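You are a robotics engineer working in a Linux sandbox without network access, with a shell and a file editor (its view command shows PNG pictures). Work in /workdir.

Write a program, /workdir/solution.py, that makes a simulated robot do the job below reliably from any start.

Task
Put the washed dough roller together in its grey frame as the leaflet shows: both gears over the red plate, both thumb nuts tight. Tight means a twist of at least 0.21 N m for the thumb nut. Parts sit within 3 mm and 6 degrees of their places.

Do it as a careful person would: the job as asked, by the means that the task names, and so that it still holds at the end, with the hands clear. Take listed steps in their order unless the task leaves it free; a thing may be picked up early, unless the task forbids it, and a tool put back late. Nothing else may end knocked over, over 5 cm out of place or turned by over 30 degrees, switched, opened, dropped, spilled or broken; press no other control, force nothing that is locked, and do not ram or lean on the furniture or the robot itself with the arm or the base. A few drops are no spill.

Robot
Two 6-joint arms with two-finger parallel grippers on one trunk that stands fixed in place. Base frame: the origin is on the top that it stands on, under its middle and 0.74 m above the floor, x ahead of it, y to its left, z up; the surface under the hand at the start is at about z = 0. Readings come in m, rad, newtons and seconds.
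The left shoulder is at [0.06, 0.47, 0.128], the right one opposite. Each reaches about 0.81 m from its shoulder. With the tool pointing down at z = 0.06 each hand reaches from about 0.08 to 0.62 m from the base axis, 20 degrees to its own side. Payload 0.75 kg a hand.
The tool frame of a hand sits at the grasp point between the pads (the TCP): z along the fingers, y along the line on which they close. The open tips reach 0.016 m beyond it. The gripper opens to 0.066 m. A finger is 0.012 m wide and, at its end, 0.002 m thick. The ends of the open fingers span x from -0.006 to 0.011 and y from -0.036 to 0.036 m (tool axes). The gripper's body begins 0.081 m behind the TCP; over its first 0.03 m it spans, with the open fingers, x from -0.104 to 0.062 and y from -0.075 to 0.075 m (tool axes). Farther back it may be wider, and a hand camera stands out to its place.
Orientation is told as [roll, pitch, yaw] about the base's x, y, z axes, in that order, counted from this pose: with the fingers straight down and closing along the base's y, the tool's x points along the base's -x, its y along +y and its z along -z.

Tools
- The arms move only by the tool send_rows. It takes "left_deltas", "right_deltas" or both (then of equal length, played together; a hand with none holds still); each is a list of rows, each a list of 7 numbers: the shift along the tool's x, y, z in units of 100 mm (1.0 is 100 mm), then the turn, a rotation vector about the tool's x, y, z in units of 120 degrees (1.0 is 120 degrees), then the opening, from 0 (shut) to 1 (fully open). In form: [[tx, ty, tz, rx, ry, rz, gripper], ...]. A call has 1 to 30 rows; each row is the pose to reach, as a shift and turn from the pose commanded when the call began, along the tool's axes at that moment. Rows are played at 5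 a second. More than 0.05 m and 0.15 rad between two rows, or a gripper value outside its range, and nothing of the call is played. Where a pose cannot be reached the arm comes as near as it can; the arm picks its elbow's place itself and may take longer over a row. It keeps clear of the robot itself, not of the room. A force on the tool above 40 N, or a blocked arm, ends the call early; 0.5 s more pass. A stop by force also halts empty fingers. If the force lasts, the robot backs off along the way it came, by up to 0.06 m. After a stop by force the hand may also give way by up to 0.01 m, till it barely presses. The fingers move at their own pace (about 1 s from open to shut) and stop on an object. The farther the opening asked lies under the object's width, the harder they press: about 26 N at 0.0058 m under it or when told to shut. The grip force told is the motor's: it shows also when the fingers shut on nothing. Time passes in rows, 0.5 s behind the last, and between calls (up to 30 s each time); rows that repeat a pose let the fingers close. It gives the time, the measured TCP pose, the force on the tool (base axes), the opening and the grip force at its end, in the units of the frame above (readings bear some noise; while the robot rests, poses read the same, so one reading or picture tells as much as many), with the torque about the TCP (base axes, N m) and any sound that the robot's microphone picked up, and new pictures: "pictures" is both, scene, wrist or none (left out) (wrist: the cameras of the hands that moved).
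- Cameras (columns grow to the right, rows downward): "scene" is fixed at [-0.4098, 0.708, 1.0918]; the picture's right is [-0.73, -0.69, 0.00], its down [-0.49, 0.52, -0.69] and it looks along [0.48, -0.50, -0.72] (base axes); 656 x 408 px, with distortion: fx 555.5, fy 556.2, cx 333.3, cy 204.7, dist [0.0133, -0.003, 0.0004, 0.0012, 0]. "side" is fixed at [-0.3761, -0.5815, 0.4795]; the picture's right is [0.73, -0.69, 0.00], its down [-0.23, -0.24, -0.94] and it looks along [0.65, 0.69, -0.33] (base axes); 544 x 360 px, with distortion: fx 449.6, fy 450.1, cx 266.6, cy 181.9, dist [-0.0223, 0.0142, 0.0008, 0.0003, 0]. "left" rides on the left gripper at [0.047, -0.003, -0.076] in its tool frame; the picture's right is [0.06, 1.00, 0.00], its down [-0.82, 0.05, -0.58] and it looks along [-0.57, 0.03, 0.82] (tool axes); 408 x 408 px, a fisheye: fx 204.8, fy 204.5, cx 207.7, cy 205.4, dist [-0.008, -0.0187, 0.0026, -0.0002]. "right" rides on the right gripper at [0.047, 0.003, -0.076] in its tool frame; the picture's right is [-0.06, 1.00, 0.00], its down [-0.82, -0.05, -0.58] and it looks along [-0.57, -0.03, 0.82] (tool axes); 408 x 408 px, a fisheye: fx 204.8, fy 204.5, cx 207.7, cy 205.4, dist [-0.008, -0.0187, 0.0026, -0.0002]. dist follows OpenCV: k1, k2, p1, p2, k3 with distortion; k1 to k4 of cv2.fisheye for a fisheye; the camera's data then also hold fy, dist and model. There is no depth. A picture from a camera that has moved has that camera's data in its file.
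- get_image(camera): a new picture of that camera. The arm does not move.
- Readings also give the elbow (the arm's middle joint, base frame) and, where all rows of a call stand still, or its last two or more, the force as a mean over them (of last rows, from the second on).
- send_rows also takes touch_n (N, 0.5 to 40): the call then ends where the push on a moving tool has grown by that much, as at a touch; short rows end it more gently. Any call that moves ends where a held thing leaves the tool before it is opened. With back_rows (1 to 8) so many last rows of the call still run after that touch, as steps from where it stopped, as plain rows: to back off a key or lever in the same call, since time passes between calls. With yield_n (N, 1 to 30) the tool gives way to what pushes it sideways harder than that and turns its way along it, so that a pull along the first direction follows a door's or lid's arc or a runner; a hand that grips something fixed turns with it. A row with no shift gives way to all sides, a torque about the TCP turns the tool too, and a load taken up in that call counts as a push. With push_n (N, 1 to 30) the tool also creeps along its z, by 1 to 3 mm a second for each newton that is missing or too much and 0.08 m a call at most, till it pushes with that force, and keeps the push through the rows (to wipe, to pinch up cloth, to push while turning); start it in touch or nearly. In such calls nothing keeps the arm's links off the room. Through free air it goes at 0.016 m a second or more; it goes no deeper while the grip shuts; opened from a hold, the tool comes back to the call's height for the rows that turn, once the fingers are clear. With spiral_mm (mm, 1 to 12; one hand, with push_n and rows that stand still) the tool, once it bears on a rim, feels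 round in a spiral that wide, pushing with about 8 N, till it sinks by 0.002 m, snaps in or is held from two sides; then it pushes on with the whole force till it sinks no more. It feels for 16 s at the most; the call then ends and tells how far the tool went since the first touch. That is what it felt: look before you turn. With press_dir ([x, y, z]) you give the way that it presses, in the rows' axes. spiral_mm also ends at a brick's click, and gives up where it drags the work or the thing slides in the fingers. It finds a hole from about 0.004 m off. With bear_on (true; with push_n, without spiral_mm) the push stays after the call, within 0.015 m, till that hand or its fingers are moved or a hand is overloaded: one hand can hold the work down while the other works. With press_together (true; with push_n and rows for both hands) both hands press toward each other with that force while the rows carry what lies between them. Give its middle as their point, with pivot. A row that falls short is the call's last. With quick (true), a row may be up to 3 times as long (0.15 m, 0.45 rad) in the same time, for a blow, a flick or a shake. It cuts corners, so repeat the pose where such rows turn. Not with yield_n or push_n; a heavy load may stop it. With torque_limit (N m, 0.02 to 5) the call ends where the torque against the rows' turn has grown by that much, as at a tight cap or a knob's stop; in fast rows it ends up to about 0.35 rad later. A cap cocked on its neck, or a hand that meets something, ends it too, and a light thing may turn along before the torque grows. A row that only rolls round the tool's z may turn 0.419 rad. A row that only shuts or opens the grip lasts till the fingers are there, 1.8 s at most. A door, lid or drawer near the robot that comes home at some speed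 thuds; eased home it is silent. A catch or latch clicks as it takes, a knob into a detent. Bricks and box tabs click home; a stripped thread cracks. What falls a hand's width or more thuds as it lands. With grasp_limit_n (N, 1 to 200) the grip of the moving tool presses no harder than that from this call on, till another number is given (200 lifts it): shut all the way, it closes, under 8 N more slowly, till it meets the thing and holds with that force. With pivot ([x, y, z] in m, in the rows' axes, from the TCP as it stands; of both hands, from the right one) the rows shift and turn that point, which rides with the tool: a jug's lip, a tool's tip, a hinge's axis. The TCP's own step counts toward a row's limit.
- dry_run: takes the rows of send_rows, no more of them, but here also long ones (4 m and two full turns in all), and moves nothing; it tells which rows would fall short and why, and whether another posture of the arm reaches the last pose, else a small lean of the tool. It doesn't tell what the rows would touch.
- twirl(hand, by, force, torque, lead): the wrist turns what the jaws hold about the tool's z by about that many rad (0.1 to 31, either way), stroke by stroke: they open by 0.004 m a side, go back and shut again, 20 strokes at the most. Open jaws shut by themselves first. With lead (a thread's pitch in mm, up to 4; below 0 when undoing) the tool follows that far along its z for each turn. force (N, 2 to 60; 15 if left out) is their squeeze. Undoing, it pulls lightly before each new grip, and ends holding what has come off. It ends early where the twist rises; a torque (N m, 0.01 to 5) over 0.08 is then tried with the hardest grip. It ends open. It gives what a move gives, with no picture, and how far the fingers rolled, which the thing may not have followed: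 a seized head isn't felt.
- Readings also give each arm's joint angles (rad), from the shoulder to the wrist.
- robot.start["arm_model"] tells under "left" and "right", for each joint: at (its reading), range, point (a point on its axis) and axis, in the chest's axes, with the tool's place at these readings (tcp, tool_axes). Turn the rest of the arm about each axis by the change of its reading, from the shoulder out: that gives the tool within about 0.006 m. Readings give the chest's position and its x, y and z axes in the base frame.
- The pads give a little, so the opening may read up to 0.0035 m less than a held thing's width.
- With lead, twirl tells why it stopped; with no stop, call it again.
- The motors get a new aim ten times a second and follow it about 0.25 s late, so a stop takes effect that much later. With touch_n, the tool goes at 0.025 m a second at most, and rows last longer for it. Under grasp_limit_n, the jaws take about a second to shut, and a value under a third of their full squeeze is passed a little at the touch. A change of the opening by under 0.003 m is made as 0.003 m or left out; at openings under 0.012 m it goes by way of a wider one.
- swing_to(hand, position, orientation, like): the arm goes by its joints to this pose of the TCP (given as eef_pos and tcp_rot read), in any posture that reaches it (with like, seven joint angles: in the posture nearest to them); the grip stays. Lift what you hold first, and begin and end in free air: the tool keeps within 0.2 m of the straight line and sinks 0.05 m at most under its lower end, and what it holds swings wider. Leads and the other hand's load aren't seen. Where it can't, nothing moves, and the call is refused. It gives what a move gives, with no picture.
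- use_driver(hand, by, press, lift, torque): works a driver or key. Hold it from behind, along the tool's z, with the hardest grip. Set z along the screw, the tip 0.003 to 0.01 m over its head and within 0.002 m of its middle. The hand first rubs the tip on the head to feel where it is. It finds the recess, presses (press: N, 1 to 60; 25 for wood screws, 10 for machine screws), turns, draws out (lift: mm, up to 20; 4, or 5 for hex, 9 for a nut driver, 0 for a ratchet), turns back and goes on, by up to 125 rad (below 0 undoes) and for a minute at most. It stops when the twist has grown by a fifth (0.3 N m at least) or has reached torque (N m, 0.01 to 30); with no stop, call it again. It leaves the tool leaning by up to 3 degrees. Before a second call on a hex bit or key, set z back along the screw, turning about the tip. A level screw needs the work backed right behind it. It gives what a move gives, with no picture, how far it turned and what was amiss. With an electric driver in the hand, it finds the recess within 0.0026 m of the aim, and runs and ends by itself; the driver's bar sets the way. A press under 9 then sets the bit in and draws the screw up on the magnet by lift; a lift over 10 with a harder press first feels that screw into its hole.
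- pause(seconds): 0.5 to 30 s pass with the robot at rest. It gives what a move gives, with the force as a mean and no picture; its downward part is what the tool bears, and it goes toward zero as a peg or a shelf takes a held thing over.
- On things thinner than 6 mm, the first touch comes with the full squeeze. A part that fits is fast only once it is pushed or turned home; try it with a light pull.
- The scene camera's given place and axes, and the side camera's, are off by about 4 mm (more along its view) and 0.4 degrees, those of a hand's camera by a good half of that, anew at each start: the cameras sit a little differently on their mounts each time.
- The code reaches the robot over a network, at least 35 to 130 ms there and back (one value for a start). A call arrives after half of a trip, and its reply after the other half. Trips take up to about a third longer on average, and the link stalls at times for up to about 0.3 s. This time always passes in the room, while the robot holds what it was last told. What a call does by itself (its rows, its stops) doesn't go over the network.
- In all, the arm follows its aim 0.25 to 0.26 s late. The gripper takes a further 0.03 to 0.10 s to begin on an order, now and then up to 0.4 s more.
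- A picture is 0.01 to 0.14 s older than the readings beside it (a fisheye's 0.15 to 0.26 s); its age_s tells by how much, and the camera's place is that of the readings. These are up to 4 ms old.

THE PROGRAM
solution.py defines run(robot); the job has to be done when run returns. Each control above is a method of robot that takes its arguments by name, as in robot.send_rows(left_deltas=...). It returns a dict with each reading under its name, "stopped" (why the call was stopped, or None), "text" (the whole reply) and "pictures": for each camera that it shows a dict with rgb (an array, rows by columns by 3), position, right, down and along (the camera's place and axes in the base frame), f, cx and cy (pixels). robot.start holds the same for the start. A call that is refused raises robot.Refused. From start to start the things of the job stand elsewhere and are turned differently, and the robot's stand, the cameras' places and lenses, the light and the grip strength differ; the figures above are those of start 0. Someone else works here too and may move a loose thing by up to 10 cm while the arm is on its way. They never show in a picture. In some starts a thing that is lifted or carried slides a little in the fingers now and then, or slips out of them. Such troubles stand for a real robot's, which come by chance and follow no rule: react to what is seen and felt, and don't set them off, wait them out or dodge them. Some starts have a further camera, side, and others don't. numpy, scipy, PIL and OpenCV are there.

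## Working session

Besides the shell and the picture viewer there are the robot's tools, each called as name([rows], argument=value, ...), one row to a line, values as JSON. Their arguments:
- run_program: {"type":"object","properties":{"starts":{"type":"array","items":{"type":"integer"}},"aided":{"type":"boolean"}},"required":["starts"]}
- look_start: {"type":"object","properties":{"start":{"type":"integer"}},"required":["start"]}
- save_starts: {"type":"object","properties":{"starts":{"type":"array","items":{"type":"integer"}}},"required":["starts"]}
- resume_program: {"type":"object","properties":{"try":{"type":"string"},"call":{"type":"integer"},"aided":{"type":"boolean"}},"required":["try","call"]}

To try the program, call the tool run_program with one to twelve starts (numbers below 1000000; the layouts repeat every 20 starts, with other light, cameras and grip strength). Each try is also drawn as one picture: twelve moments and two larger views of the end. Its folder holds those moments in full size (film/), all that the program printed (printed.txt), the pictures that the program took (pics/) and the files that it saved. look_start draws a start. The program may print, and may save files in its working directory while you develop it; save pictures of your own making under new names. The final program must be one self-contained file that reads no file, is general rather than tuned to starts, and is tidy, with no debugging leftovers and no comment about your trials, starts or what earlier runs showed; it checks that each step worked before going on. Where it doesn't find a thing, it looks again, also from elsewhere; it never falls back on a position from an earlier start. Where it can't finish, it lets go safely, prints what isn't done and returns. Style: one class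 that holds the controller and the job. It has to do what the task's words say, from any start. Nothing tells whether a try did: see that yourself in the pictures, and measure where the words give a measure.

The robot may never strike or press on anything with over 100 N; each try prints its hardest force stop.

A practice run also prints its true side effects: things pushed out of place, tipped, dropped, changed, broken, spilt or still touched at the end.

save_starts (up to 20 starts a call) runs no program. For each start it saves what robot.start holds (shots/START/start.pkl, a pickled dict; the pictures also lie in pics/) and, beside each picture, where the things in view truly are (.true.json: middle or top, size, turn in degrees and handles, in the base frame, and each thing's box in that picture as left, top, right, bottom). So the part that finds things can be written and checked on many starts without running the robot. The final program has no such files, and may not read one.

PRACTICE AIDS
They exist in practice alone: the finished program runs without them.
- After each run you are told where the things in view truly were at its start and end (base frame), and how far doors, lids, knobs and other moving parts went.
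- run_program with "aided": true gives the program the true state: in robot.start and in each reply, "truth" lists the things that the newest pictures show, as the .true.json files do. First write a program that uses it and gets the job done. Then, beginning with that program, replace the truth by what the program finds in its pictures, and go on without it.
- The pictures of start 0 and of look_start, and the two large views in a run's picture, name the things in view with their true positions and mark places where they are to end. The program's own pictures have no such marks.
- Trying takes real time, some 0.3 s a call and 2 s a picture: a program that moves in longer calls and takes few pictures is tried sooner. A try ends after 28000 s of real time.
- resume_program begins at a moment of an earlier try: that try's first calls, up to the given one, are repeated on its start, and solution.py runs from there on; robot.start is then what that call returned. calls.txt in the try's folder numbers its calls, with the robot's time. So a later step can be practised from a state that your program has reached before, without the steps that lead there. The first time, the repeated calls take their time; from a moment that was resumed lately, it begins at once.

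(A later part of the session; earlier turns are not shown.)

```bash
cd /workdir && cat src/c_vision.py src/d_arms.py
```

```text
# ---------------------------------------------------------------- pictures

LYING_SLACK = (8 * MM, 8 * MM, 2.5 * MM, 0.6 * DEG, 0.6 * DEG, 10 * DEG)


def project(view, points):
    """Pixels of points in the base frame."""
    p = (points - view.pose[:3, 3]) @ view.pose[:3, :3]
    k = view.dist
    if view.fisheye:
        off_axis = np.hypot(p[:, 0], p[:, 1]) + 1e-12
        angle = np.arctan2(off_axis, p[:, 2])
        a2 = np.minimum(angle, 1.5) ** 2
        flat = p[:, :2] * (angle * (1 + a2 * (k[0] + a2 * (k[1] + a2 * (k[2] + a2 * k[3]))))
                           / off_axis)[:, None]
    else:
        a, b = np.clip(p[:, :2] / np.maximum(p[:, 2:], 1e-3), -1.5, 1.5).T
        r2 = a * a + b * b
        gain = 1 + r2 * (k[0] + r2 * (k[1] + r2 * k[4]))
        flat = np.c_[a * gain + 2 * k[2] * a * b + k[3] * (r2 + 2 * a * a),
                     b * gain + 2 * k[3] * a * b + k[2] * (r2 + 2 * b * b)]
    return flat * view.focal + view.centre


def sight_line(view, pixel):
    """Direction in the base frame in which a pixel looks."""
    undistort = cv2.fisheye.undistortPoints if view.fisheye else cv2.undistortPoints
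    flat = ((np.asarray(pixel, float) - view.centre) / view.focal).reshape(1, 1, 2)
    return view.pose[:3, :3] @ unit(np.r_[undistort(flat, np.eye(3), view.dist).ravel(), 1])


def at_height(view, pixel, height):
    line = sight_line(view, pixel)
    return view.pose[:3, 3] + line * (height - view.pose[2, 3]) / min(line[2], -1e-3)


def make_view(picture):
    """A picture with its lens, its place and its colour gradients."""
    rgb = np.asarray(picture['rgb'], np.float32)[..., :3]
    smooth = cv2.GaussianBlur(rgb, (0, 0), 0.5)
    view = Bunch(
        rgb=smooth, fisheye=picture.get('model') == 'fisheye',
        focal=np.array([picture['f'], picture.get('fy', picture['f'])]),
        centre=np.array([picture['cx'], picture['cy']]),
        dist=np.array(picture.get('dist', [0.0] * 5), float),
        pose=from_axes([picture[axis] for axis in ('right', 'down', 'along')], picture['position']),
        dx=cv2.Scharr(smooth, -1, 1, 0) / 32, dy=cv2.Scharr(smooth, -1, 0, 1) / 32,
        light=cv2.GaussianBlur(rgb.mean(2), (0, 0), 3) + 25, edges={}, colours=None, fingers=[])
    view.usable = np.zeros(rgb.shape[:2], bool)
    view.usable[3:-3, 3:-3] = True
    if view.fisheye:
        rows, columns = np.indices(rgb.shape[:2])
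        view.usable &= np.hypot(columns - view.centre[0], rows - view.centre[1]) < 1.035 * view.focal[0]
    return view


def lookup(image, pixels):
    columns = np.clip(np.rint(pixels[..., 0]).astype(int), 0, image.shape[1] - 1)
    rows = np.clip(np.rint(pixels[..., 1]).astype(int), 0, image.shape[0] - 1)
    return image[rows, columns]


def in_sight(view, points, hiders=()):
    """Which points lie in the picture, with neither the fingers nor the (shape, pose) hiders before them."""
    seen = lookup(view.usable, project(view, points))
    for group, grow in ((view.fingers, 0.8 * MM), (hiders, -0.06 * MM)):
        for shape, pose in group:
            back = inverse(pose)
            eye, local = apply(back, view.pose[:3, 3]), apply(back, points)
            near = seen & (norm(np.cross(unit(local - eye), shape.centre - eye)) < shape.radius + MM)
            if near.any():
                seen[near] = ~hides(shape, eye, local[near], grow)
    return seen


def visible_edges(view, shape, pose, hiders=(), most=500):
    """Indices of the edge samples that show in the picture, and the share that nothing else hides."""
    eye = apply(inverse(pose), view.pose[:3, 3])
    sight = unit(eye - shape.points)
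    left, right = (sight * shape.left).sum(1) > 0, (sight * shape.right).sum(1) > 0
    facing = np.where(shape.smooth, left != right, left | right)
    index = np.flatnonzero(facing & (np.abs((sight * shape.along).sum(1)) < 0.98))[:3 * most]
    index = index[~hides(shape, eye, shape.points[index])]
    seen = in_sight(view, apply(pose, shape.points[index]), hiders)
    return index[seen][:most], seen.sum() / max(1, len(seen))


def edge_pixels(view, points, along):
    """Pixels of edge points and the normals of the edges there."""
    pixels, ahead = np.split(project(view, np.vstack([points, points + 1e-4 * along])), 2)
    tangent = unit(ahead - pixels)
    return pixels, np.c_[-tangent[:, 1], tangent[:, 0]]


def find_edges(view, pixels, normals, spread):
    """Offset of the likeliest picture edge along each normal, and the trust in it (0 to 1)."""
    reach = np.ceil(2.5 * spread + 1)
    offsets = np.arange(-reach, reach + 0.1, 0.5, dtype=np.float32)
    (u, v), (nu, nv) = (a.astype(np.float32).T[..., None] for a in (pixels, normals))
    dx, dy = (sum(cv2.remap(image, u + nu * offsets - side * nv, v + nv * offsets + side * nu,
                            cv2.INTER_CUBIC) for side in (-0.9, 0.9)) for image in (view.dx, view.dy))
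    across = norm(dx * nu[..., None] + dy * nv[..., None])
    lengthwise = norm(dx * nv[..., None] - dy * nu[..., None])
    strength = np.maximum(across - 0.7 * lengthwise, 0) / (0.042 * lookup(view.light, pixels)[:, None])
    before, here, after = strength[:, :-2], strength[:, 1:-1], strength[:, 2:]
    peak = (here > before) & (here >= after)
    place = np.where(peak, offsets[1:-1] + 0.25 * (before - after)
                     / np.minimum(before - 2 * here + after, -1e-9), 0)
    weight = (peak * here ** 2 / (here ** 2 + 1) * (1 + 0.25 * np.log1p(here))
              * np.exp(-0.5 * (place / spread) ** 2))
    best = np.arange(len(pixels)), weight.argmax(1)
    return place[best], weight[best] / (weight.sum(1) + 0.25)


def fit_points(view, edges_at, centre, slack, spreads):
    """The motion that lays edges on the picture's edges.

    edges_at(motion) gives the points and directions of the unmoved edges to use. The motion is a
    shift and turn in the axes of the pose `centre`, held back by the six standard deviations `slack`.
    """
    step, result = np.zeros(6), Bunch(motion=np.eye(4), quality=0.0, information=np.zeros((6, 6)))
    stiffness, axes = np.diag(1 / np.square(slack)), centre[:3, :3]
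    for count, spread in enumerate(spreads):
        if count % 3 == 0:
            points, along = edges_at(result.motion)
            if len(points) < 15:
                result.quality = 0.0
                break
        moved = apply(result.motion, points)
        pixels, normals = edge_pixels(view, moved, along @ result.motion[:3, :3].T)
        offset, trust = find_edges(view, pixels, normals, spread)
        nudged = project(view, (moved + 1e-5 * axes.T[:, None]).reshape(-1, 3)).reshape(3, -1, 2)
        slope = ((nudged - pixels) * normals).sum(2).T / 1e-5
        slope = np.c_[slope, np.cross((moved - centre[:3, 3]) @ axes - step[:3], slope)]
        weighted = slope.T * trust * min(0.5, 150 / len(points)) / spread ** 2
        result.information = weighted @ slope
        step += np.linalg.solve(result.information + stiffness, weighted @ offset - stiffness @ step)
        result.motion, result.quality = about(centre, rigid(step[:3], step[3:])), trust.mean()
    return result


def fit(view, shape, pose, slack, hiders=(), centre=None, spreads=(2.5, 2, 1.5, 1.2, 1, 0.8, 0.8)):
    """The pose near the given one in which the shape best matches the picture."""
    shown = []

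    def edges_at(motion):
        index, share = visible_edges(view, shape, motion @ pose, hiders)
        shown.append(share)
        return apply(pose, shape.points[index]), shape.along[index] @ pose[:3, :3].T

    if centre is None:
        centre = rigid(apply(pose, shape.centre))
    result = fit_points(view, edges_at, centre, slack, spreads)
    result.pose, result.shown, result.centre = result.motion @ pose, shown[-1], centre
    return result


def edge_map(view, blur):
    """How much of an edge of each of eight directions lies at or near each pixel."""
    if blur not in view.edges:
        xx, xy, yy = ((a * b).mean(2) / view.light ** 2
                      for a, b in ((view.dx, view.dx), (view.dx, view.dy), (view.dy, view.dy)))
        layers = []
        for angle in np.arange(8) * np.pi / 8:
            c, s = float(np.cos(angle)), float(np.sin(angle))
            across = np.abs(c * c * xx + 2 * c * s * xy + s * s * yy)
            strength = np.maximum(np.sqrt(across) - 1.2 * np.sqrt(np.abs(xx + yy - across)), 0)
            strength = cv2.dilate(strength / (strength + 0.04) * view.usable, np.ones((3, 3)))
            layers.append(cv2.GaussianBlur(strength, (0, 0), blur))
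        layers = np.stack(layers, 2)
        view.edges[blur] = layers - 0.6 * layers.mean(2, keepdims=True)
    return view.edges[blur]


def rank(view, shape, poses, hiders=(), reach=0, blur=1.2, alike=False):
    """(score, pose, pixel of the shape's middle) for each pose, best first.

    Each outline may slide by `reach` pixels. With `alike`, all poses show the same edges.
    """
    layers = edge_map(view, blur)
    steps = np.linspace(-reach, reach, min(2 * reach + 1, 13))
    slides = np.stack(np.meshgrid(steps, steps), 2).reshape(-1, 1, 2)
    if alike:
        index = visible_edges(view, shape, poses[len(poses) // 2], hiders, 160)[0]
    ranking = []
    for pose in poses:
        if not alike:
            index = visible_edges(view, shape, pose, hiders, 120)[0]
        if len(index) < 15:
            continue
        pixels, normals = edge_pixels(view, apply(pose, shape.points[index]),
                                      shape.along[index] @ pose[:3, :3].T)
        layer = np.rint(np.arctan2(normals[:, 1], normals[:, 0]) * 8 / np.pi).astype(int) % 8
        spots = np.clip(np.rint(pixels + slides).astype(int), 0, np.array(layers.shape[1::-1]) - 1)
        scores = layers[spots[..., 1], spots[..., 0], layer].sum(1) / (len(index) + 10)
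        middle = project(view, apply(pose, shape.centre)[None])[0] + slides[scores.argmax(), 0]
        ranking.append((scores.max(), pose, middle))
    return sorted(ranking, key=lambda entry: -entry[0])


def slid(view, shape, pose, pixel):
    """The pose, shifted level so that the shape's middle shows at the pixel."""
    middle = apply(pose, shape.centre)
    return rigid(at_height(view, pixel, middle[2]) - middle) @ pose


def silhouette(view, things):
    """Mask of the pixels that the (shape, pose) things cover."""
    mask = np.zeros(view.usable.shape, np.uint8)
    for shape, pose in things:
        pixels = np.rint(project(view, apply(pose, shape.corners)) * 8).astype(np.int32)
        for piece in np.split(pixels, np.cumsum([len(hull.points) for hull in shape.hulls[:-1]])):
            cv2.fillConvexPoly(mask, cv2.convexHull(piece), 1, shift=3)
    return mask > 0


def widened(mask, pixels):
    return cv2.dilate(mask.astype(np.uint8), np.ones((2 * pixels + 1,) * 2)) > 0


def colour_masks(view):
    """Pixels of each of the parts' colours, judged against the pale table."""
    if view.colours is None:
        sample = view.rgb[::4, ::4][view.usable[::4, ::4]]
        white = np.median(sample[sample.sum(1) >= np.median(sample.sum(1))], 0)
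        r, g, b = np.moveaxis((cv2.GaussianBlur(view.rgb, (0, 0), 0.6) + 4) / (white + 4), 2, 0)
        masks = {'red': (r > 1.7 * g) & (r > 1.6 * b) & (r > 0.25),
                 'green': (g > 1.3 * r) & (g > 1.12 * b) & (g > 0.12),
                 'blue': (b > 1.45 * r) & (b > 1.2 * g) & (b > 0.15),
                 'brass': (g - b > 0.3 * r) & (r > 0.97 * g) & (g - b > 1.5 * (r - g)) & (r > 0.2)}
        masks['black'] = (r + g + b < 1.62) & (r < 1.3 * b + 0.02) & ~np.any(list(masks.values()), 0)
        view.free = view.usable & ~widened(silhouette(view, view.fingers), 2)
        view.colours = {name: mask & view.free for name, mask in masks.items()}
    return view.colours


def blobs(mask):
    """(area, middle pixel) of the patches in a mask, largest first."""
    mask = cv2.morphologyEx(mask.astype(np.uint8), cv2.MORPH_CLOSE, np.ones((3, 3)))
    mask = cv2.morphologyEx(mask, cv2.MORPH_OPEN, np.ones((3, 3)))
    _, _, stats, middles = cv2.connectedComponentsWithStats(mask)
    return sorted(((area, middle) for area, middle in zip(stats[1:, 4], middles[1:]) if area >= 20),
                  key=lambda blob: -blob[0])


def match(view, kind, pose, slack, hiders, centre=None, **options):
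    """The fit of a part, scored by its edges and by how well its colours fill their outlines."""
    result = fit(view, kind.shape, pose, slack, hiders, centre, **options)
    colours = colour_masks(view)
    eye, middle = view.pose[:3, 3], apply(result.pose, kind.patch.centre)
    nearer = [(shape, place) for shape, place in hiders
              if hides(shape, apply(inverse(place), eye), apply(inverse(place), middle)[None])[0]]
    free = view.free & ~silhouette(view, nearer)
    outline = silhouette(view, [(kind.patch, result.pose)]) & free
    rim = widened(outline, 5) & ~widened(silhouette(view, [(kind.shape, result.pose), *hiders]), 1)
    result.filled, spilt = ((colours[kind.colour] & zone).sum() / (outline.sum() + 1) for zone in (outline, rim))
    result.area = outline.sum()
    result.score = result.quality * min(1.0, result.filled + 0.3) / (1 + 2 * spilt)
    if kind.handwheel is not None:
        wheel = silhouette(view, [(HANDWHEEL, result.pose)]) & view.free & ~outline
        dark = (colours['black'] & wheel).sum() / (wheel.sum() + 1)
        result.score *= 1.0 if (dark > 0.45) == kind.handwheel and wheel.sum() > 30 else 0.5
    return result


def refind(view, kind, pose, hiders):
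    """The match of a part that should lie within some millimetres of a pose."""
    reach = int(np.clip(1.5 / norm(pose[:3, 3] - view.pose[:3, 3]), 3, 12))
    for _, _, middle in rank(view, kind.shape, [pose], hiders, reach):
        pose = slid(view, kind.shape, pose, middle)
    return match(view, kind, pose, LYING_SLACK, hiders)


def identify(view, kind, area, pixel, hiders, rests):
    """The best match of a kind of part with a patch of its colour, or None."""
    poses = []
    for rest in rests:
        pose = slid(view, kind.patch, rest, pixel)
        if 0.25 < area / (silhouette(view, [(kind.patch, pose)]).sum() + 1) < 3:
            poses += [slid(view, kind.patch, turn(Z, yaw) @ rest, pixel) for yaw in kind.yaws]
    ranking = rank(view, kind.shape, poses, hiders, 2 + int(0.25 * area ** 0.5))
    matches = [match(view, kind, slid(view, kind.shape, pose, middle), LYING_SLACK, hiders)
               for _, pose, middle in ranking[:3]]
    return max(matches, key=lambda found: found.score, default=None)


# ---------------------------------------------------------------- the arms

JOINTS = [0, 1, 3, 4, 5, 6]
JOINT_LOW = np.array([-2.8, -1.6, 0.0, -2.4, 0.35, -2.95])
JOINT_HIGH = np.array([2.8, 1.15, 2.9, 2.4, 2.12, 2.95])
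LEAST_BEND = 0.36
# What the readings may be off by: joint zeros; sag of shoulder, elbow and wrist; the camera's mount.
ERROR_SPREAD = np.array([8, 8, 8, 30, 30, 50, 10, 10, 30, 0.4, 0.4, 0.7, 3, 3, 3]) * 1e-3
# How far a joint's aim leads the joint: a constant, by its load, by its way, and by both.
LAG = np.array([[0, 0, 3, 0], [6, -44, 16, 0], [0, -17, 10, 0], [0, 0, 4, 0], [0, 0, 4.5, 0], [0, 0, 5, 0]]) * 1e-3
LAG_SPREAD = np.array([[1, 0, 1.5, 0], [5, 12, 4, 6], [4, 12, 3, 6], [1, 30, 2, 0], [1, 30, 2, 0], [1, 0, 2, 0]]) * 1e-3
AIM_SCATTER = np.array([2, 2.5, 3, 3, 3.5, 3]) * 1e-3


def read_tool(reading, name):
    tool = rigid(reading[name + '_eef_pos'])
    tool[:3, :3] = Rotation.from_euler('xyz', reading[name + '_tcp_rot']).as_matrix()
    return tool @ TOOL_DOWN


def make_arm(start, name):
    model = start['arm_model'][name]
    outward = 1 if name == 'left' else -1
    points = np.vstack([np.array(model['point'])[[1, 3, 5]], model['tcp']]) + start['chest position']
    links = np.diff(points, axis=0)
    heading = turn(Z, -outward * model['at'][0])[:3, 0]
    return Bunch(name=name, outward=outward, shoulder=points[0], lengths=norm(links),
                 crank=np.arctan2(links[0] @ heading, links[0, 2]) - model['at'][1],
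                 errors=np.zeros(15), lag=LAG.copy(), lag_doubt=np.array([np.diag(s ** 2) for s in LAG_SPREAD]),
                 aim=None, aim_known=False, grip=1.0, part=None, held=None, parked=False)


def true_joints(arm, q, errors):
    sag = np.zeros(6)
    sag[[1, 2, 4]] = errors[6:9]
    return q + errors[:6] + sag * gravity_load(arm, q)


def true_tool(arm, q):
    return forward(arm, true_joints(arm, q, arm.errors))


def true_camera(arm, q, errors):
    return forward(arm, true_joints(arm, q, errors)) @ arm.mount @ rigid(errors[9:12], errors[12:])


def joints_for(arm, tool, roll_near=0.0):
    """The joint readings at which the tool truly has this pose."""
    q = solve_joints(arm, tool, roll_near)
    return 2 * q - true_joints(arm, q, arm.errors)


def strain(arm, tool):
    """How awkward a tool pose is for the arm; infinite beyond its range."""
    if norm(wrist_offset(arm, tool)) > arm.lengths[:2].sum():
        return np.inf
    q = solve_joints(arm, tool) - arm.errors[:6]
    room, bend = np.minimum(q - JOINT_LOW, JOINT_HIGH - q).min(), q[2] - arm.crank
    if room < 0 or bend < LEAST_BEND:
        return np.inf
    return (max(0, 0.8 - bend) / 0.15) ** 2 + (max(0, 0.25 - room) / 0.1) ** 2


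def crowding(tool, opening, things):
    """How tight a spot the hand is in; infinite where it would touch something."""
    points = apply(tool, hand_points(opening))
    gap = min(clearance(points, things, 12 * MM), points[-len(PALM_POINTS):, 2].min() - 8 * MM)
    return np.inf if gap < MM or points[:, 2].min() < MM else (4 - gap / (3 * MM)) ** 2


def lag_terms(arm, q, way):
    load = gravity_load(arm, q, arm.part.kind.mass if arm.part else 0.0)
    return np.c_[np.ones(6), load, way, way * np.abs(load)]


def learn_lag(arm, way):
    """One Kalman step for each joint that was driven in free air."""
    terms = lag_terms(arm, arm.q, way)
    for joint in np.flatnonzero(way):
        doubt, term = arm.lag_doubt[joint], terms[joint]
        doubt[0, 0] += (0.2 * AIM_SCATTER[joint]) ** 2
        gain = doubt @ term / (term @ doubt @ term + AIM_SCATTER[joint] ** 2)
        miss = arm.aim[joint] - arm.q[joint] - arm.lag[joint] @ term
        arm.lag[joint] += gain * np.clip(miss, -0.012, 0.012)
        doubt -= np.outer(gain, term @ doubt)


def best_nudge(slopes, miss):
    """The joint step that mends a miss best, given that every joint that moves adds its own scatter."""
    best, least = np.zeros(6), miss @ miss
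    scatter = (slopes ** 2).sum(0) * AIM_SCATTER ** 2
    for chosen in map(np.array, itertools.product((False, True), repeat=6)):
        columns = slopes * chosen
        step = np.linalg.solve(columns.T @ columns + 400 * np.eye(6), columns.T @ miss)
        cost = np.sum((miss - columns @ step) ** 2) + 0.4 * scatter[chosen].sum() + 0.02 * chosen.sum()
        if cost < least:
            best, least = step, cost
    return best


def hand_pose(position, yaw=0.0, pitch=0.0):
    """A tool pose whose camera faces along the yaw, with the fingers pitched that way."""
    return rigid(position, Z * yaw) @ turn(Y, -pitch) @ TOOL_DOWN
```

```bash
cd /workdir && sed -n 1,330p src/e_job.py
```

```text
# ---------------------------------------------------------------- the job

GOOD_MATCH = 0.5
LOOK_HEIGHT = 45 * MM
JAW_ROOM = 14 * MM
HELD_SLACK = (1.5 * MM, 0.8 * MM, 1.5 * MM, 1.2 * DEG, 1.5 * DEG, 1.2 * DEG)
# Places from which an arm looks round: x, y toward its own side, z, yaw toward the other side, pitch.
FIRST_LOOKS = [(0.29, 0.09, 0.27, 0, 0), (0.25, 0.13, 0.26, 90, 0), (0.27, 0.09, 0.26, 0, 28)]
LATER_LOOKS = [(0.17, 0.11, 0.23, -30, 0), (0.22, 0.27, 0.19, 75, 10), (0.22, 0.31, 0.22, 0, 0),
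               (0.37, 0.27, 0.19, 110, 5), (0.43, 0.32, 0.22, 0, 22), (0.38, 0.11, 0.24, 20, 8)]


class Assembler:
    """Controls both arms and puts the dough roller together."""

    def __init__(self, robot):
        self.robot = robot
        self.arms = [make_arm(robot.start, name) for name in ('right', 'left')]
        self.frame = self.leaflet = self.rest = None
        self.loose, self.seated, self.sightings = [], [], []
        self.take_reading(robot.start)
        for arm in self.arms:
            arm.aim = arm.q
            self.find_mount(arm, robot.start)

    # ------------------------------------------------------------ talking to the robot

    def take_reading(self, reply):
        for arm in self.arms:
            roll = -arm.outward * reply[arm.name + '_joint angles'][6]
            arm.q = solve_joints(arm, read_tool(reply, arm.name), roll)
            arm.tool = true_tool(arm, arm.q)
            arm.width = reply[arm.name + '_gripper_width']

    def command(self, arm, name, **arguments):
        """Makes a call that moves an arm, and tells whether it ran to its end."""
        reply = getattr(self.robot, name)(**arguments)
        self.take_reading(reply)
        self.text = reply['text']
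        arm.parked = False
        if reply['stopped'] or 'out of reach' in self.text:
            log('STOP', name, reply['stopped'], notes(self.text))  #D
            arm.aim, arm.aim_known = arm.q + self.lag(arm, arm.q, np.zeros(6)), False
        return not reply['stopped']

    def lag(self, arm, q, way):
        return (arm.lag * lag_terms(arm, q, way)).sum(1)

    def send(self, arm, aims, **options):
        """Plays joint aims as rows, with as many rows between them as the row limits call for."""
        rows, last = [], arm.aim
        for aim in aims:
            count = 1
            while True:
                steps = np.linspace(last, aim, count + 1)
                poses = [forward(arm, q) for q in steps]
                moves = np.array([twist(inverse(a) @ b) for a, b in zip(poses, poses[1:])])
                excess = max(norm(moves[:, :3]).max() / 0.035, norm(moves[:, 3:]).max() / 0.14)
                if excess <= 1:
                    break
                count = int(count * excess) + 1
            rows += list(steps[1:])
            last = aim
        rows.append(last)
        for first in range(0, len(rows), 22):
            back = inverse(forward(arm, arm.aim))
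            deltas = [[*(twist(back @ forward(arm, q)) / np.repeat([0.1, 120 * DEG], 3)).tolist(), arm.grip]
                      for q in rows[first:first + 22]]
            arm.aim = rows[first:first + 22][-1]
            if not self.command(arm, 'send_rows', **{arm.name + '_deltas': deltas}, **options):
                return False
        return True

    def follow(self, arm, path, free=True, **options):
        """Drives the joints along a path, leading each by the lag that it is known to show."""
        aims, here, way = [], arm.q, np.zeros(6)
        for q in path:
            moving = np.abs(q - here) > 7e-4
            way, here = np.where(moving, np.sign(q - here), way), np.where(moving, q, here)
            aims.append(here + self.lag(arm, here, way))
        done = self.send(arm, aims, **options)
        note('move', arm=arm.name, aim=arm.aim, q=arm.q, want=here, way=way, free=free, known=arm.aim_known, part=arm.part and arm.part.kind.name, load=lag_terms(arm, arm.q, way)[:, 1], n=len(path))  #D
        if free and arm.aim_known:
            learn_lag(arm, way)
        return done

    def line(self, arm, goal, step=10 * MM, free=True, **options):
        """Moves the tool straight to a true pose."""
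        move = twist(inverse(arm.tool) @ goal)
        count = int(max(norm(move[:3]) / step, norm(move[3:]) / 0.1)) + 1
        return self.follow(arm, [joints_for(arm, between(arm.tool, goal, (k + 1) / count), arm.q[5])
                                 for k in range(count)], free, **options)

    def miss(self, arm, goal, point):
        """What the point of the tool lacks of its place at the goal: shift and turn in the base frame."""
        return np.r_[apply(goal, point) - apply(arm.tool, point), twist(goal @ inverse(arm.tool))[3:]]

    def settle(self, arm, goal, point, slack, tries=8):
        """Nudges single joints until a point of the tool is within the slack of its place at the goal."""
        for count in range(tries + 1):
            miss = self.miss(arm, goal, point) / slack
            if np.abs(miss).max() < 1 or count == tries:
                break
            slopes = jacobian(arm, arm.q, apply(forward(arm, arm.q), point)) / np.c_[list(slack)]
            step = best_nudge(slopes, miss)
            if not step.any():
                step = best_nudge(slopes, 4 * miss) / 4
            if not self.follow(arm, [arm.q + step]):
                break
        log('  settle', count, self.miss(arm, goal, point) / ([MM] * 3 + [DEG] * 3))  #D
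        return np.abs(miss).max() < 1

    def set_jaws(self, arm, opening):
        """Opens or shuts the jaws with every joint eased off."""
        self.follow(arm, [arm.q])
        arm.grip = float(np.clip(opening / FULL_OPENING, 0, 1))
        self.send(arm, [arm.aim, arm.aim])

    def regain_aim(self, arm):
        """After a stop the commanded pose is unknown; a swing on the spot sets it anew."""
        if not arm.aim_known:
            aim = arm.q + self.lag(arm, arm.q, np.zeros(6))
            tool = forward(arm, aim) @ TOOL_DOWN
            like = np.insert(aim * [-arm.outward, 1, 1, -arm.outward, 1, -arm.outward], 2, 0)
            arm.aim, arm.aim_known = aim, True
            self.command(arm, 'swing_to', hand=arm.name, position=tool[:3, 3].tolist(), like=like.tolist(),
                         orientation=Rotation.from_matrix(tool[:3, :3]).as_euler('xyz').tolist())

    # ------------------------------------------------------------ getting about

    def fixtures(self):
        """The frame with what is seated in it, and the leaflet."""
        things = [(FRAME, self.frame), (LEAFLET_STAND, self.leaflet)]
        things += [(part.kind.body, part.pose) for part in self.seated]
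        return [thing for thing in things if thing[1] is not None]

    def scenery(self, without=None):
        things = [(part.kind.body, part.pose) for part in self.loose if part is not without]
        return self.fixtures() + things + [(REST, self.rest)] * (self.rest is not None)

    def obstacles(self, without=None):
        walls = [(WALL, self.leaflet)] * (self.leaflet is not None)
        return self.scenery(without) + walls + [(ROBOT_FEET, np.eye(4))]

    def route(self, arm, end):
        """Joint corners of the lowest way to the joints `end` that keeps clear of everything."""
        points = hand_points(arm.width)[::3]
        if arm.part:
            points = np.vstack([points, apply(arm.held, arm.part.kind.skin)])
        things, floor = self.obstacles(), 0.045 if self.leaflet is not None else 0.18

        def room(q):
            tool = forward(arm, q + arm.errors[:6])
            placed = apply(tool, points)
            return min(clearance(placed, things), placed[:, 2].min() - floor), tool[:3, 3]

        ends, best = [room(arm.q), room(end)], (-np.inf, None)
        lift = np.array([0, -1, 0, 0, 0.6, 0])
        for rises in sorted(itertools.product((0, 0.1, 0.2, 0.35, 0.55), repeat=2), key=sum):
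            tops = [np.clip(q + rise * lift, np.minimum(JOINT_LOW, q), np.maximum(JOINT_HIGH, q))
                    for q, rise in zip((arm.q, end), rises)]
            corners, spare = [arm.q, *tops, end], 0.0
            for a, b in zip(corners, corners[1:]):
                sweep = np.abs(b - a) @ [0.5, 0.5, 0.3, 0.2, 0.2, 0.1]
                for q in np.linspace(a, b, int(sweep / 0.025) + 2)[1:]:
                    if spare > best[0]:
                        gap, place = room(q)
                        wanted = min(0.025, *(g - 2 * MM + 0.3 * norm(place - p) for g, p in ends))
                        spare = min(spare, gap - wanted)
            if spare > best[0]:
                best = spare, corners
            if spare == 0:
                break
        if best[0] < -2 * MM: log('  route short by', -best[0] / MM, 'ends', [round(g / MM, 1) for g, p in ends], 'gap', min(clearance(apply(forward(arm, q + arm.errors[:6]), points), things) for a, b in zip(best[1], best[1][1:]) for q in np.linspace(a, b, 25)) / MM)  #D
        return best[1][1:]

    def travel(self, arm, goal):
        """Goes through free air to a true tool pose, once the other arm is out of the way."""
        for other in self.arms:
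            if other is not arm:
                self.park(other)
        return self.go(arm, joints_for(arm, goal))

    def go(self, arm, end):
        self.regain_aim(arm)
        return self.follow(arm, self.route(arm, end))

    def park(self, arm):
        if not arm.parked:
            self.go(arm, joints_for(arm, hand_pose([0.3, 0.5 * arm.outward, 0.26])))
            arm.parked = True

    # ------------------------------------------------------------ calibration

    def find_mount(self, arm, start):
        """Finds where the hand camera really sits from the fingers in its picture."""
        view = make_view(start['pictures'][arm.name])
        view.pose = arm.told_mount = inverse(read_tool(start, arm.name)) @ view.pose
        found = fit_points(view, lambda motion: finger_lines(arm.width), rigid(view.pose[:3, 3]),
                           [2 * MM] * 3 + [0.003] * 3, (8, 8, 6, 5, 4, 3, 2, 1.5, 1, 1, 0.8, 0.7, 0.7))
        arm.mount = inverse(found.motion) @ view.pose if found.quality > 0.5 else view.pose

    def look(self, arm):
        picture = self.robot.get_image(camera=arm.name)['pictures'][arm.name]
        view = make_view(picture)
        arm.q = view.q = solve_joints(arm, view.pose @ inverse(arm.told_mount), arm.q[5])
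        return self.place_view(arm, view)

    def place_view(self, arm, view):
        """Gives a picture that was just taken the true places of its camera and of the fingers."""
        arm.tool, view.pose = true_tool(arm, view.q), true_camera(arm, view.q, arm.errors)
        view.fingers = [(FINGERS[side], arm.tool @ rigid(Y * side * arm.width / 2)) for side in FINGERS]
        view.fingers.append((RAIL, arm.tool))
        return view

    def search_frame(self, view):
        """The frame's fit in a picture from an arm that is not calibrated yet."""
        fits = []
        for _, pixel in blobs(colour_masks(view)['red'])[:3]:
            plate = rigid(at_height(view, pixel, RED_PLATE[2]))
            poses = [plate @ turn(Z, yaw * DEG) @ rigid(-RED_PLATE) for yaw in range(0, 360, 6)]
            for _, pose, middle in rank(view, FRAME, poses, reach=18, blur=2.5)[:3]:
                fits.append(self.fit_frame(view, slid(view, FRAME, pose, middle), rough=True))
        return max(fits, key=lambda found: found.quality * found.shown ** 0.5, default=None)

    def fit_frame(self, view, pose, hiders=(), rough=False):
        slack, spreads = [4 * MM] * 3 + [0.012] * 3, (5, 4, 3, 2, 1.5, 1.2, 1, 0.8, 0.7)
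        if rough:
            slack, spreads = [0.02] * 3 + [0.06] * 3, (9, 8, 7, 6, 5, 4) + spreads
        return fit(view, FRAME, pose, slack, hiders, rigid(view.pose[:3, 3]), spreads)

    def sight_frame(self, arm, view):
        """Adds a view of the frame to the calibration of an arm."""
        known = sum(sighting.arm is arm for sighting in self.sightings)
        found = self.fit_frame(view, self.frame, rough=known < 3) if known else self.search_frame(view)
        log('  sight', arm.name, found and (round(found.quality, 2), round(found.shown, 2), twist(inverse(found.centre) @ found.motion @ found.centre) * 1e3))  #D
        if found: snap('sight', view, [(FRAME, found.pose)])  #D
        if found is None or found.quality < 0.5 or found.shown < 0.4:
            return
        doubt = np.linalg.inv(found.information + np.eye(6)) + np.diag([0.6 * MM] * 3 + [0.002] * 3) ** 2
        self.sightings.append(Bunch(arm=arm, q=view.q, weight=np.linalg.cholesky(np.linalg.inv(doubt)).T,
                                    before=inverse(found.centre) @ view.pose,
                                    after=inverse(found.pose) @ found.centre))
        if self.frame is None:
            self.frame = found.pose
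        self.calibrate()
        self.place_view(arm, view)

    def calibrate(self):
        """Finds the errors of both arms, and the frame's place, that agree best with all sightings."""
        def unpack(values):
            errors = {arm.name: values[15 * k:15 * k + 15] * ERROR_SPREAD for k, arm in enumerate(self.arms)}
            return errors, rigid([*values[30:32] * 0.01, 0], Z * values[32] * 0.03)

        def misses(values):
            errors, frame = unpack(values)
            return np.concatenate([values[:30]] + [
                s.weight @ twist(s.before @ inverse(true_camera(s.arm, s.q, errors[s.arm.name])) @ frame @ s.after)
                for s in self.sightings])

        guess = [*np.concatenate([arm.errors / ERROR_SPREAD for arm in self.arms]),
                 *self.frame[:2, 3] / 0.01, np.arctan2(self.frame[1, 0], self.frame[0, 0]) / 0.03]
        solved = least_squares(misses, guess, loss='soft_l1', f_scale=3, max_nfev=4)
        errors, self.frame = unpack(solved.x)
        for arm in self.arms:
            arm.errors = errors[arm.name]
        self.cal_residual = solved.fun[30:].reshape(-1, 6)  #D

    def find_leaflet(self, views):
        """Finds the leaflet, which stands somewhere beyond the frame and faces the robot."""
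        poses = [rigid(self.frame[:3, 3] + [x, y, 0], -Z * np.pi / 2)
                 for x in np.arange(0.12, 0.32, 0.008) for y in np.arange(-0.16, 0.17, 0.008)]
        scores = {id(pose): 0.0 for pose in poses}
        for view in views:
            for score, pose, _ in rank(view, LEAFLET, poses, [(FRAME, self.frame)], blur=2.5, alike=True):
                scores[id(pose)] += score
        pose = max(poses, key=lambda pose: scores[id(pose)])
        fits = [fit(view, LEAFLET, pose, (0.01, 0.01, MM, 0.002, 0.002, 0.04), [(FRAME, self.frame)],
                    spreads=(6, 5, 4, 3, 2, 1.5, 1, 1)) for view in views]
        best = max(fits, key=lambda found: found.quality * found.shown)
        log('leaflet', twist(best.pose) * 1e3, [(round(f.quality, 2), round(f.shown, 2)) for f in fits])  #D
        if best.quality > 0.4:
            self.leaflet = best.pose

    # ------------------------------------------------------------ keeping track of the loose parts

    def wanting(self, kind):
        return len(kind.seats) - sum(part.kind is kind for part in self.seated)

    def unlist(self, part):
        self.loose = [other for other in self.loose if other is not part]

    def notice(self, view, far=0.42, sought=None):
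        """Brings the list of loose parts up to date with a picture; the part sought has to show well."""
        eye = view.pose[:3, 3]
        for part in list(self.loose):
            span, hiders = norm(part.pose[:3, 3] - eye), self.scenery(part)
            if part is sought or span < far and visible_edges(view, part.kind.shape, part.pose, hiders)[1] > 0.7:
                found = refind(view, part.kind, part.pose, hiders)
                if found.score > GOOD_MATCH or part is sought and found.quality > 0.65:
                    if span < part.span + 0.03 or part is sought:
                        part.pose, part.span, part.score = found.pose, span, max(found.score, GOOD_MATCH)
                elif part is sought or found.area > 60 and found.filled < 0.3 and found.quality < 0.55:
                    log('  unlist', part.kind.name, part.pose[:2, 3] / MM, round(found.quality, 2), round(found.filled, 2), round(found.score, 2))  #D
                    self.unlist(part)
        for colour in ('brass', 'green', 'blue', 'black'):
            known = [(shape, pose) for shape, pose in self.scenery() if shape is not REST]
            for area, pixel in blobs(colour_masks(view)[colour] & ~widened(silhouette(view, known), 2)):
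                place = at_height(view, pixel, 0.015)
                if norm(place - eye) < far and clearance(place[None], self.obstacles()[-2:]) > 0:
                    self.add_part(view, colour, area, pixel)
        rollers = [part for part in self.loose if part.kind.handwheel is not None]
        if len(rollers) == 2 and abs(norm(rollers[0].pose[:3, 3] - rollers[1].pose[:3, 3]) - 0.09) < 0.01:
            middle = between(rollers[0].pose, rollers[1].pose, 0.5)
            self.rest = rigid(middle[:3, 3] * [1, 1, 0], Z * np.arctan2(middle[1, 0], middle[0, 0]))
        snap('notice', view, [(part.kind.shape, part.pose) for part in self.loose], self.fixtures())  #D

    def add_part(self, view, colour, area, pixel):
        """Lists the part that a patch of colour turns out to be."""
        matches = [(identify(view, kind, area, pixel, self.scenery(), kind.rests), kind)
                   for kind in STEPS if kind.colour == colour and self.wanting(kind)]
        matches = [(found, kind) for found, kind in matches
                   if found and found.score > GOOD_MATCH and found.shown > 0.6]
        if matches:
            found, kind = max(matches, key=lambda pair: pair[0].score)
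            middle = apply(found.pose, kind.patch.centre)
            self.loose = [part for part in self.loose
                          if norm(apply(part.pose, part.kind.patch.centre) - middle) > 0.022]
```

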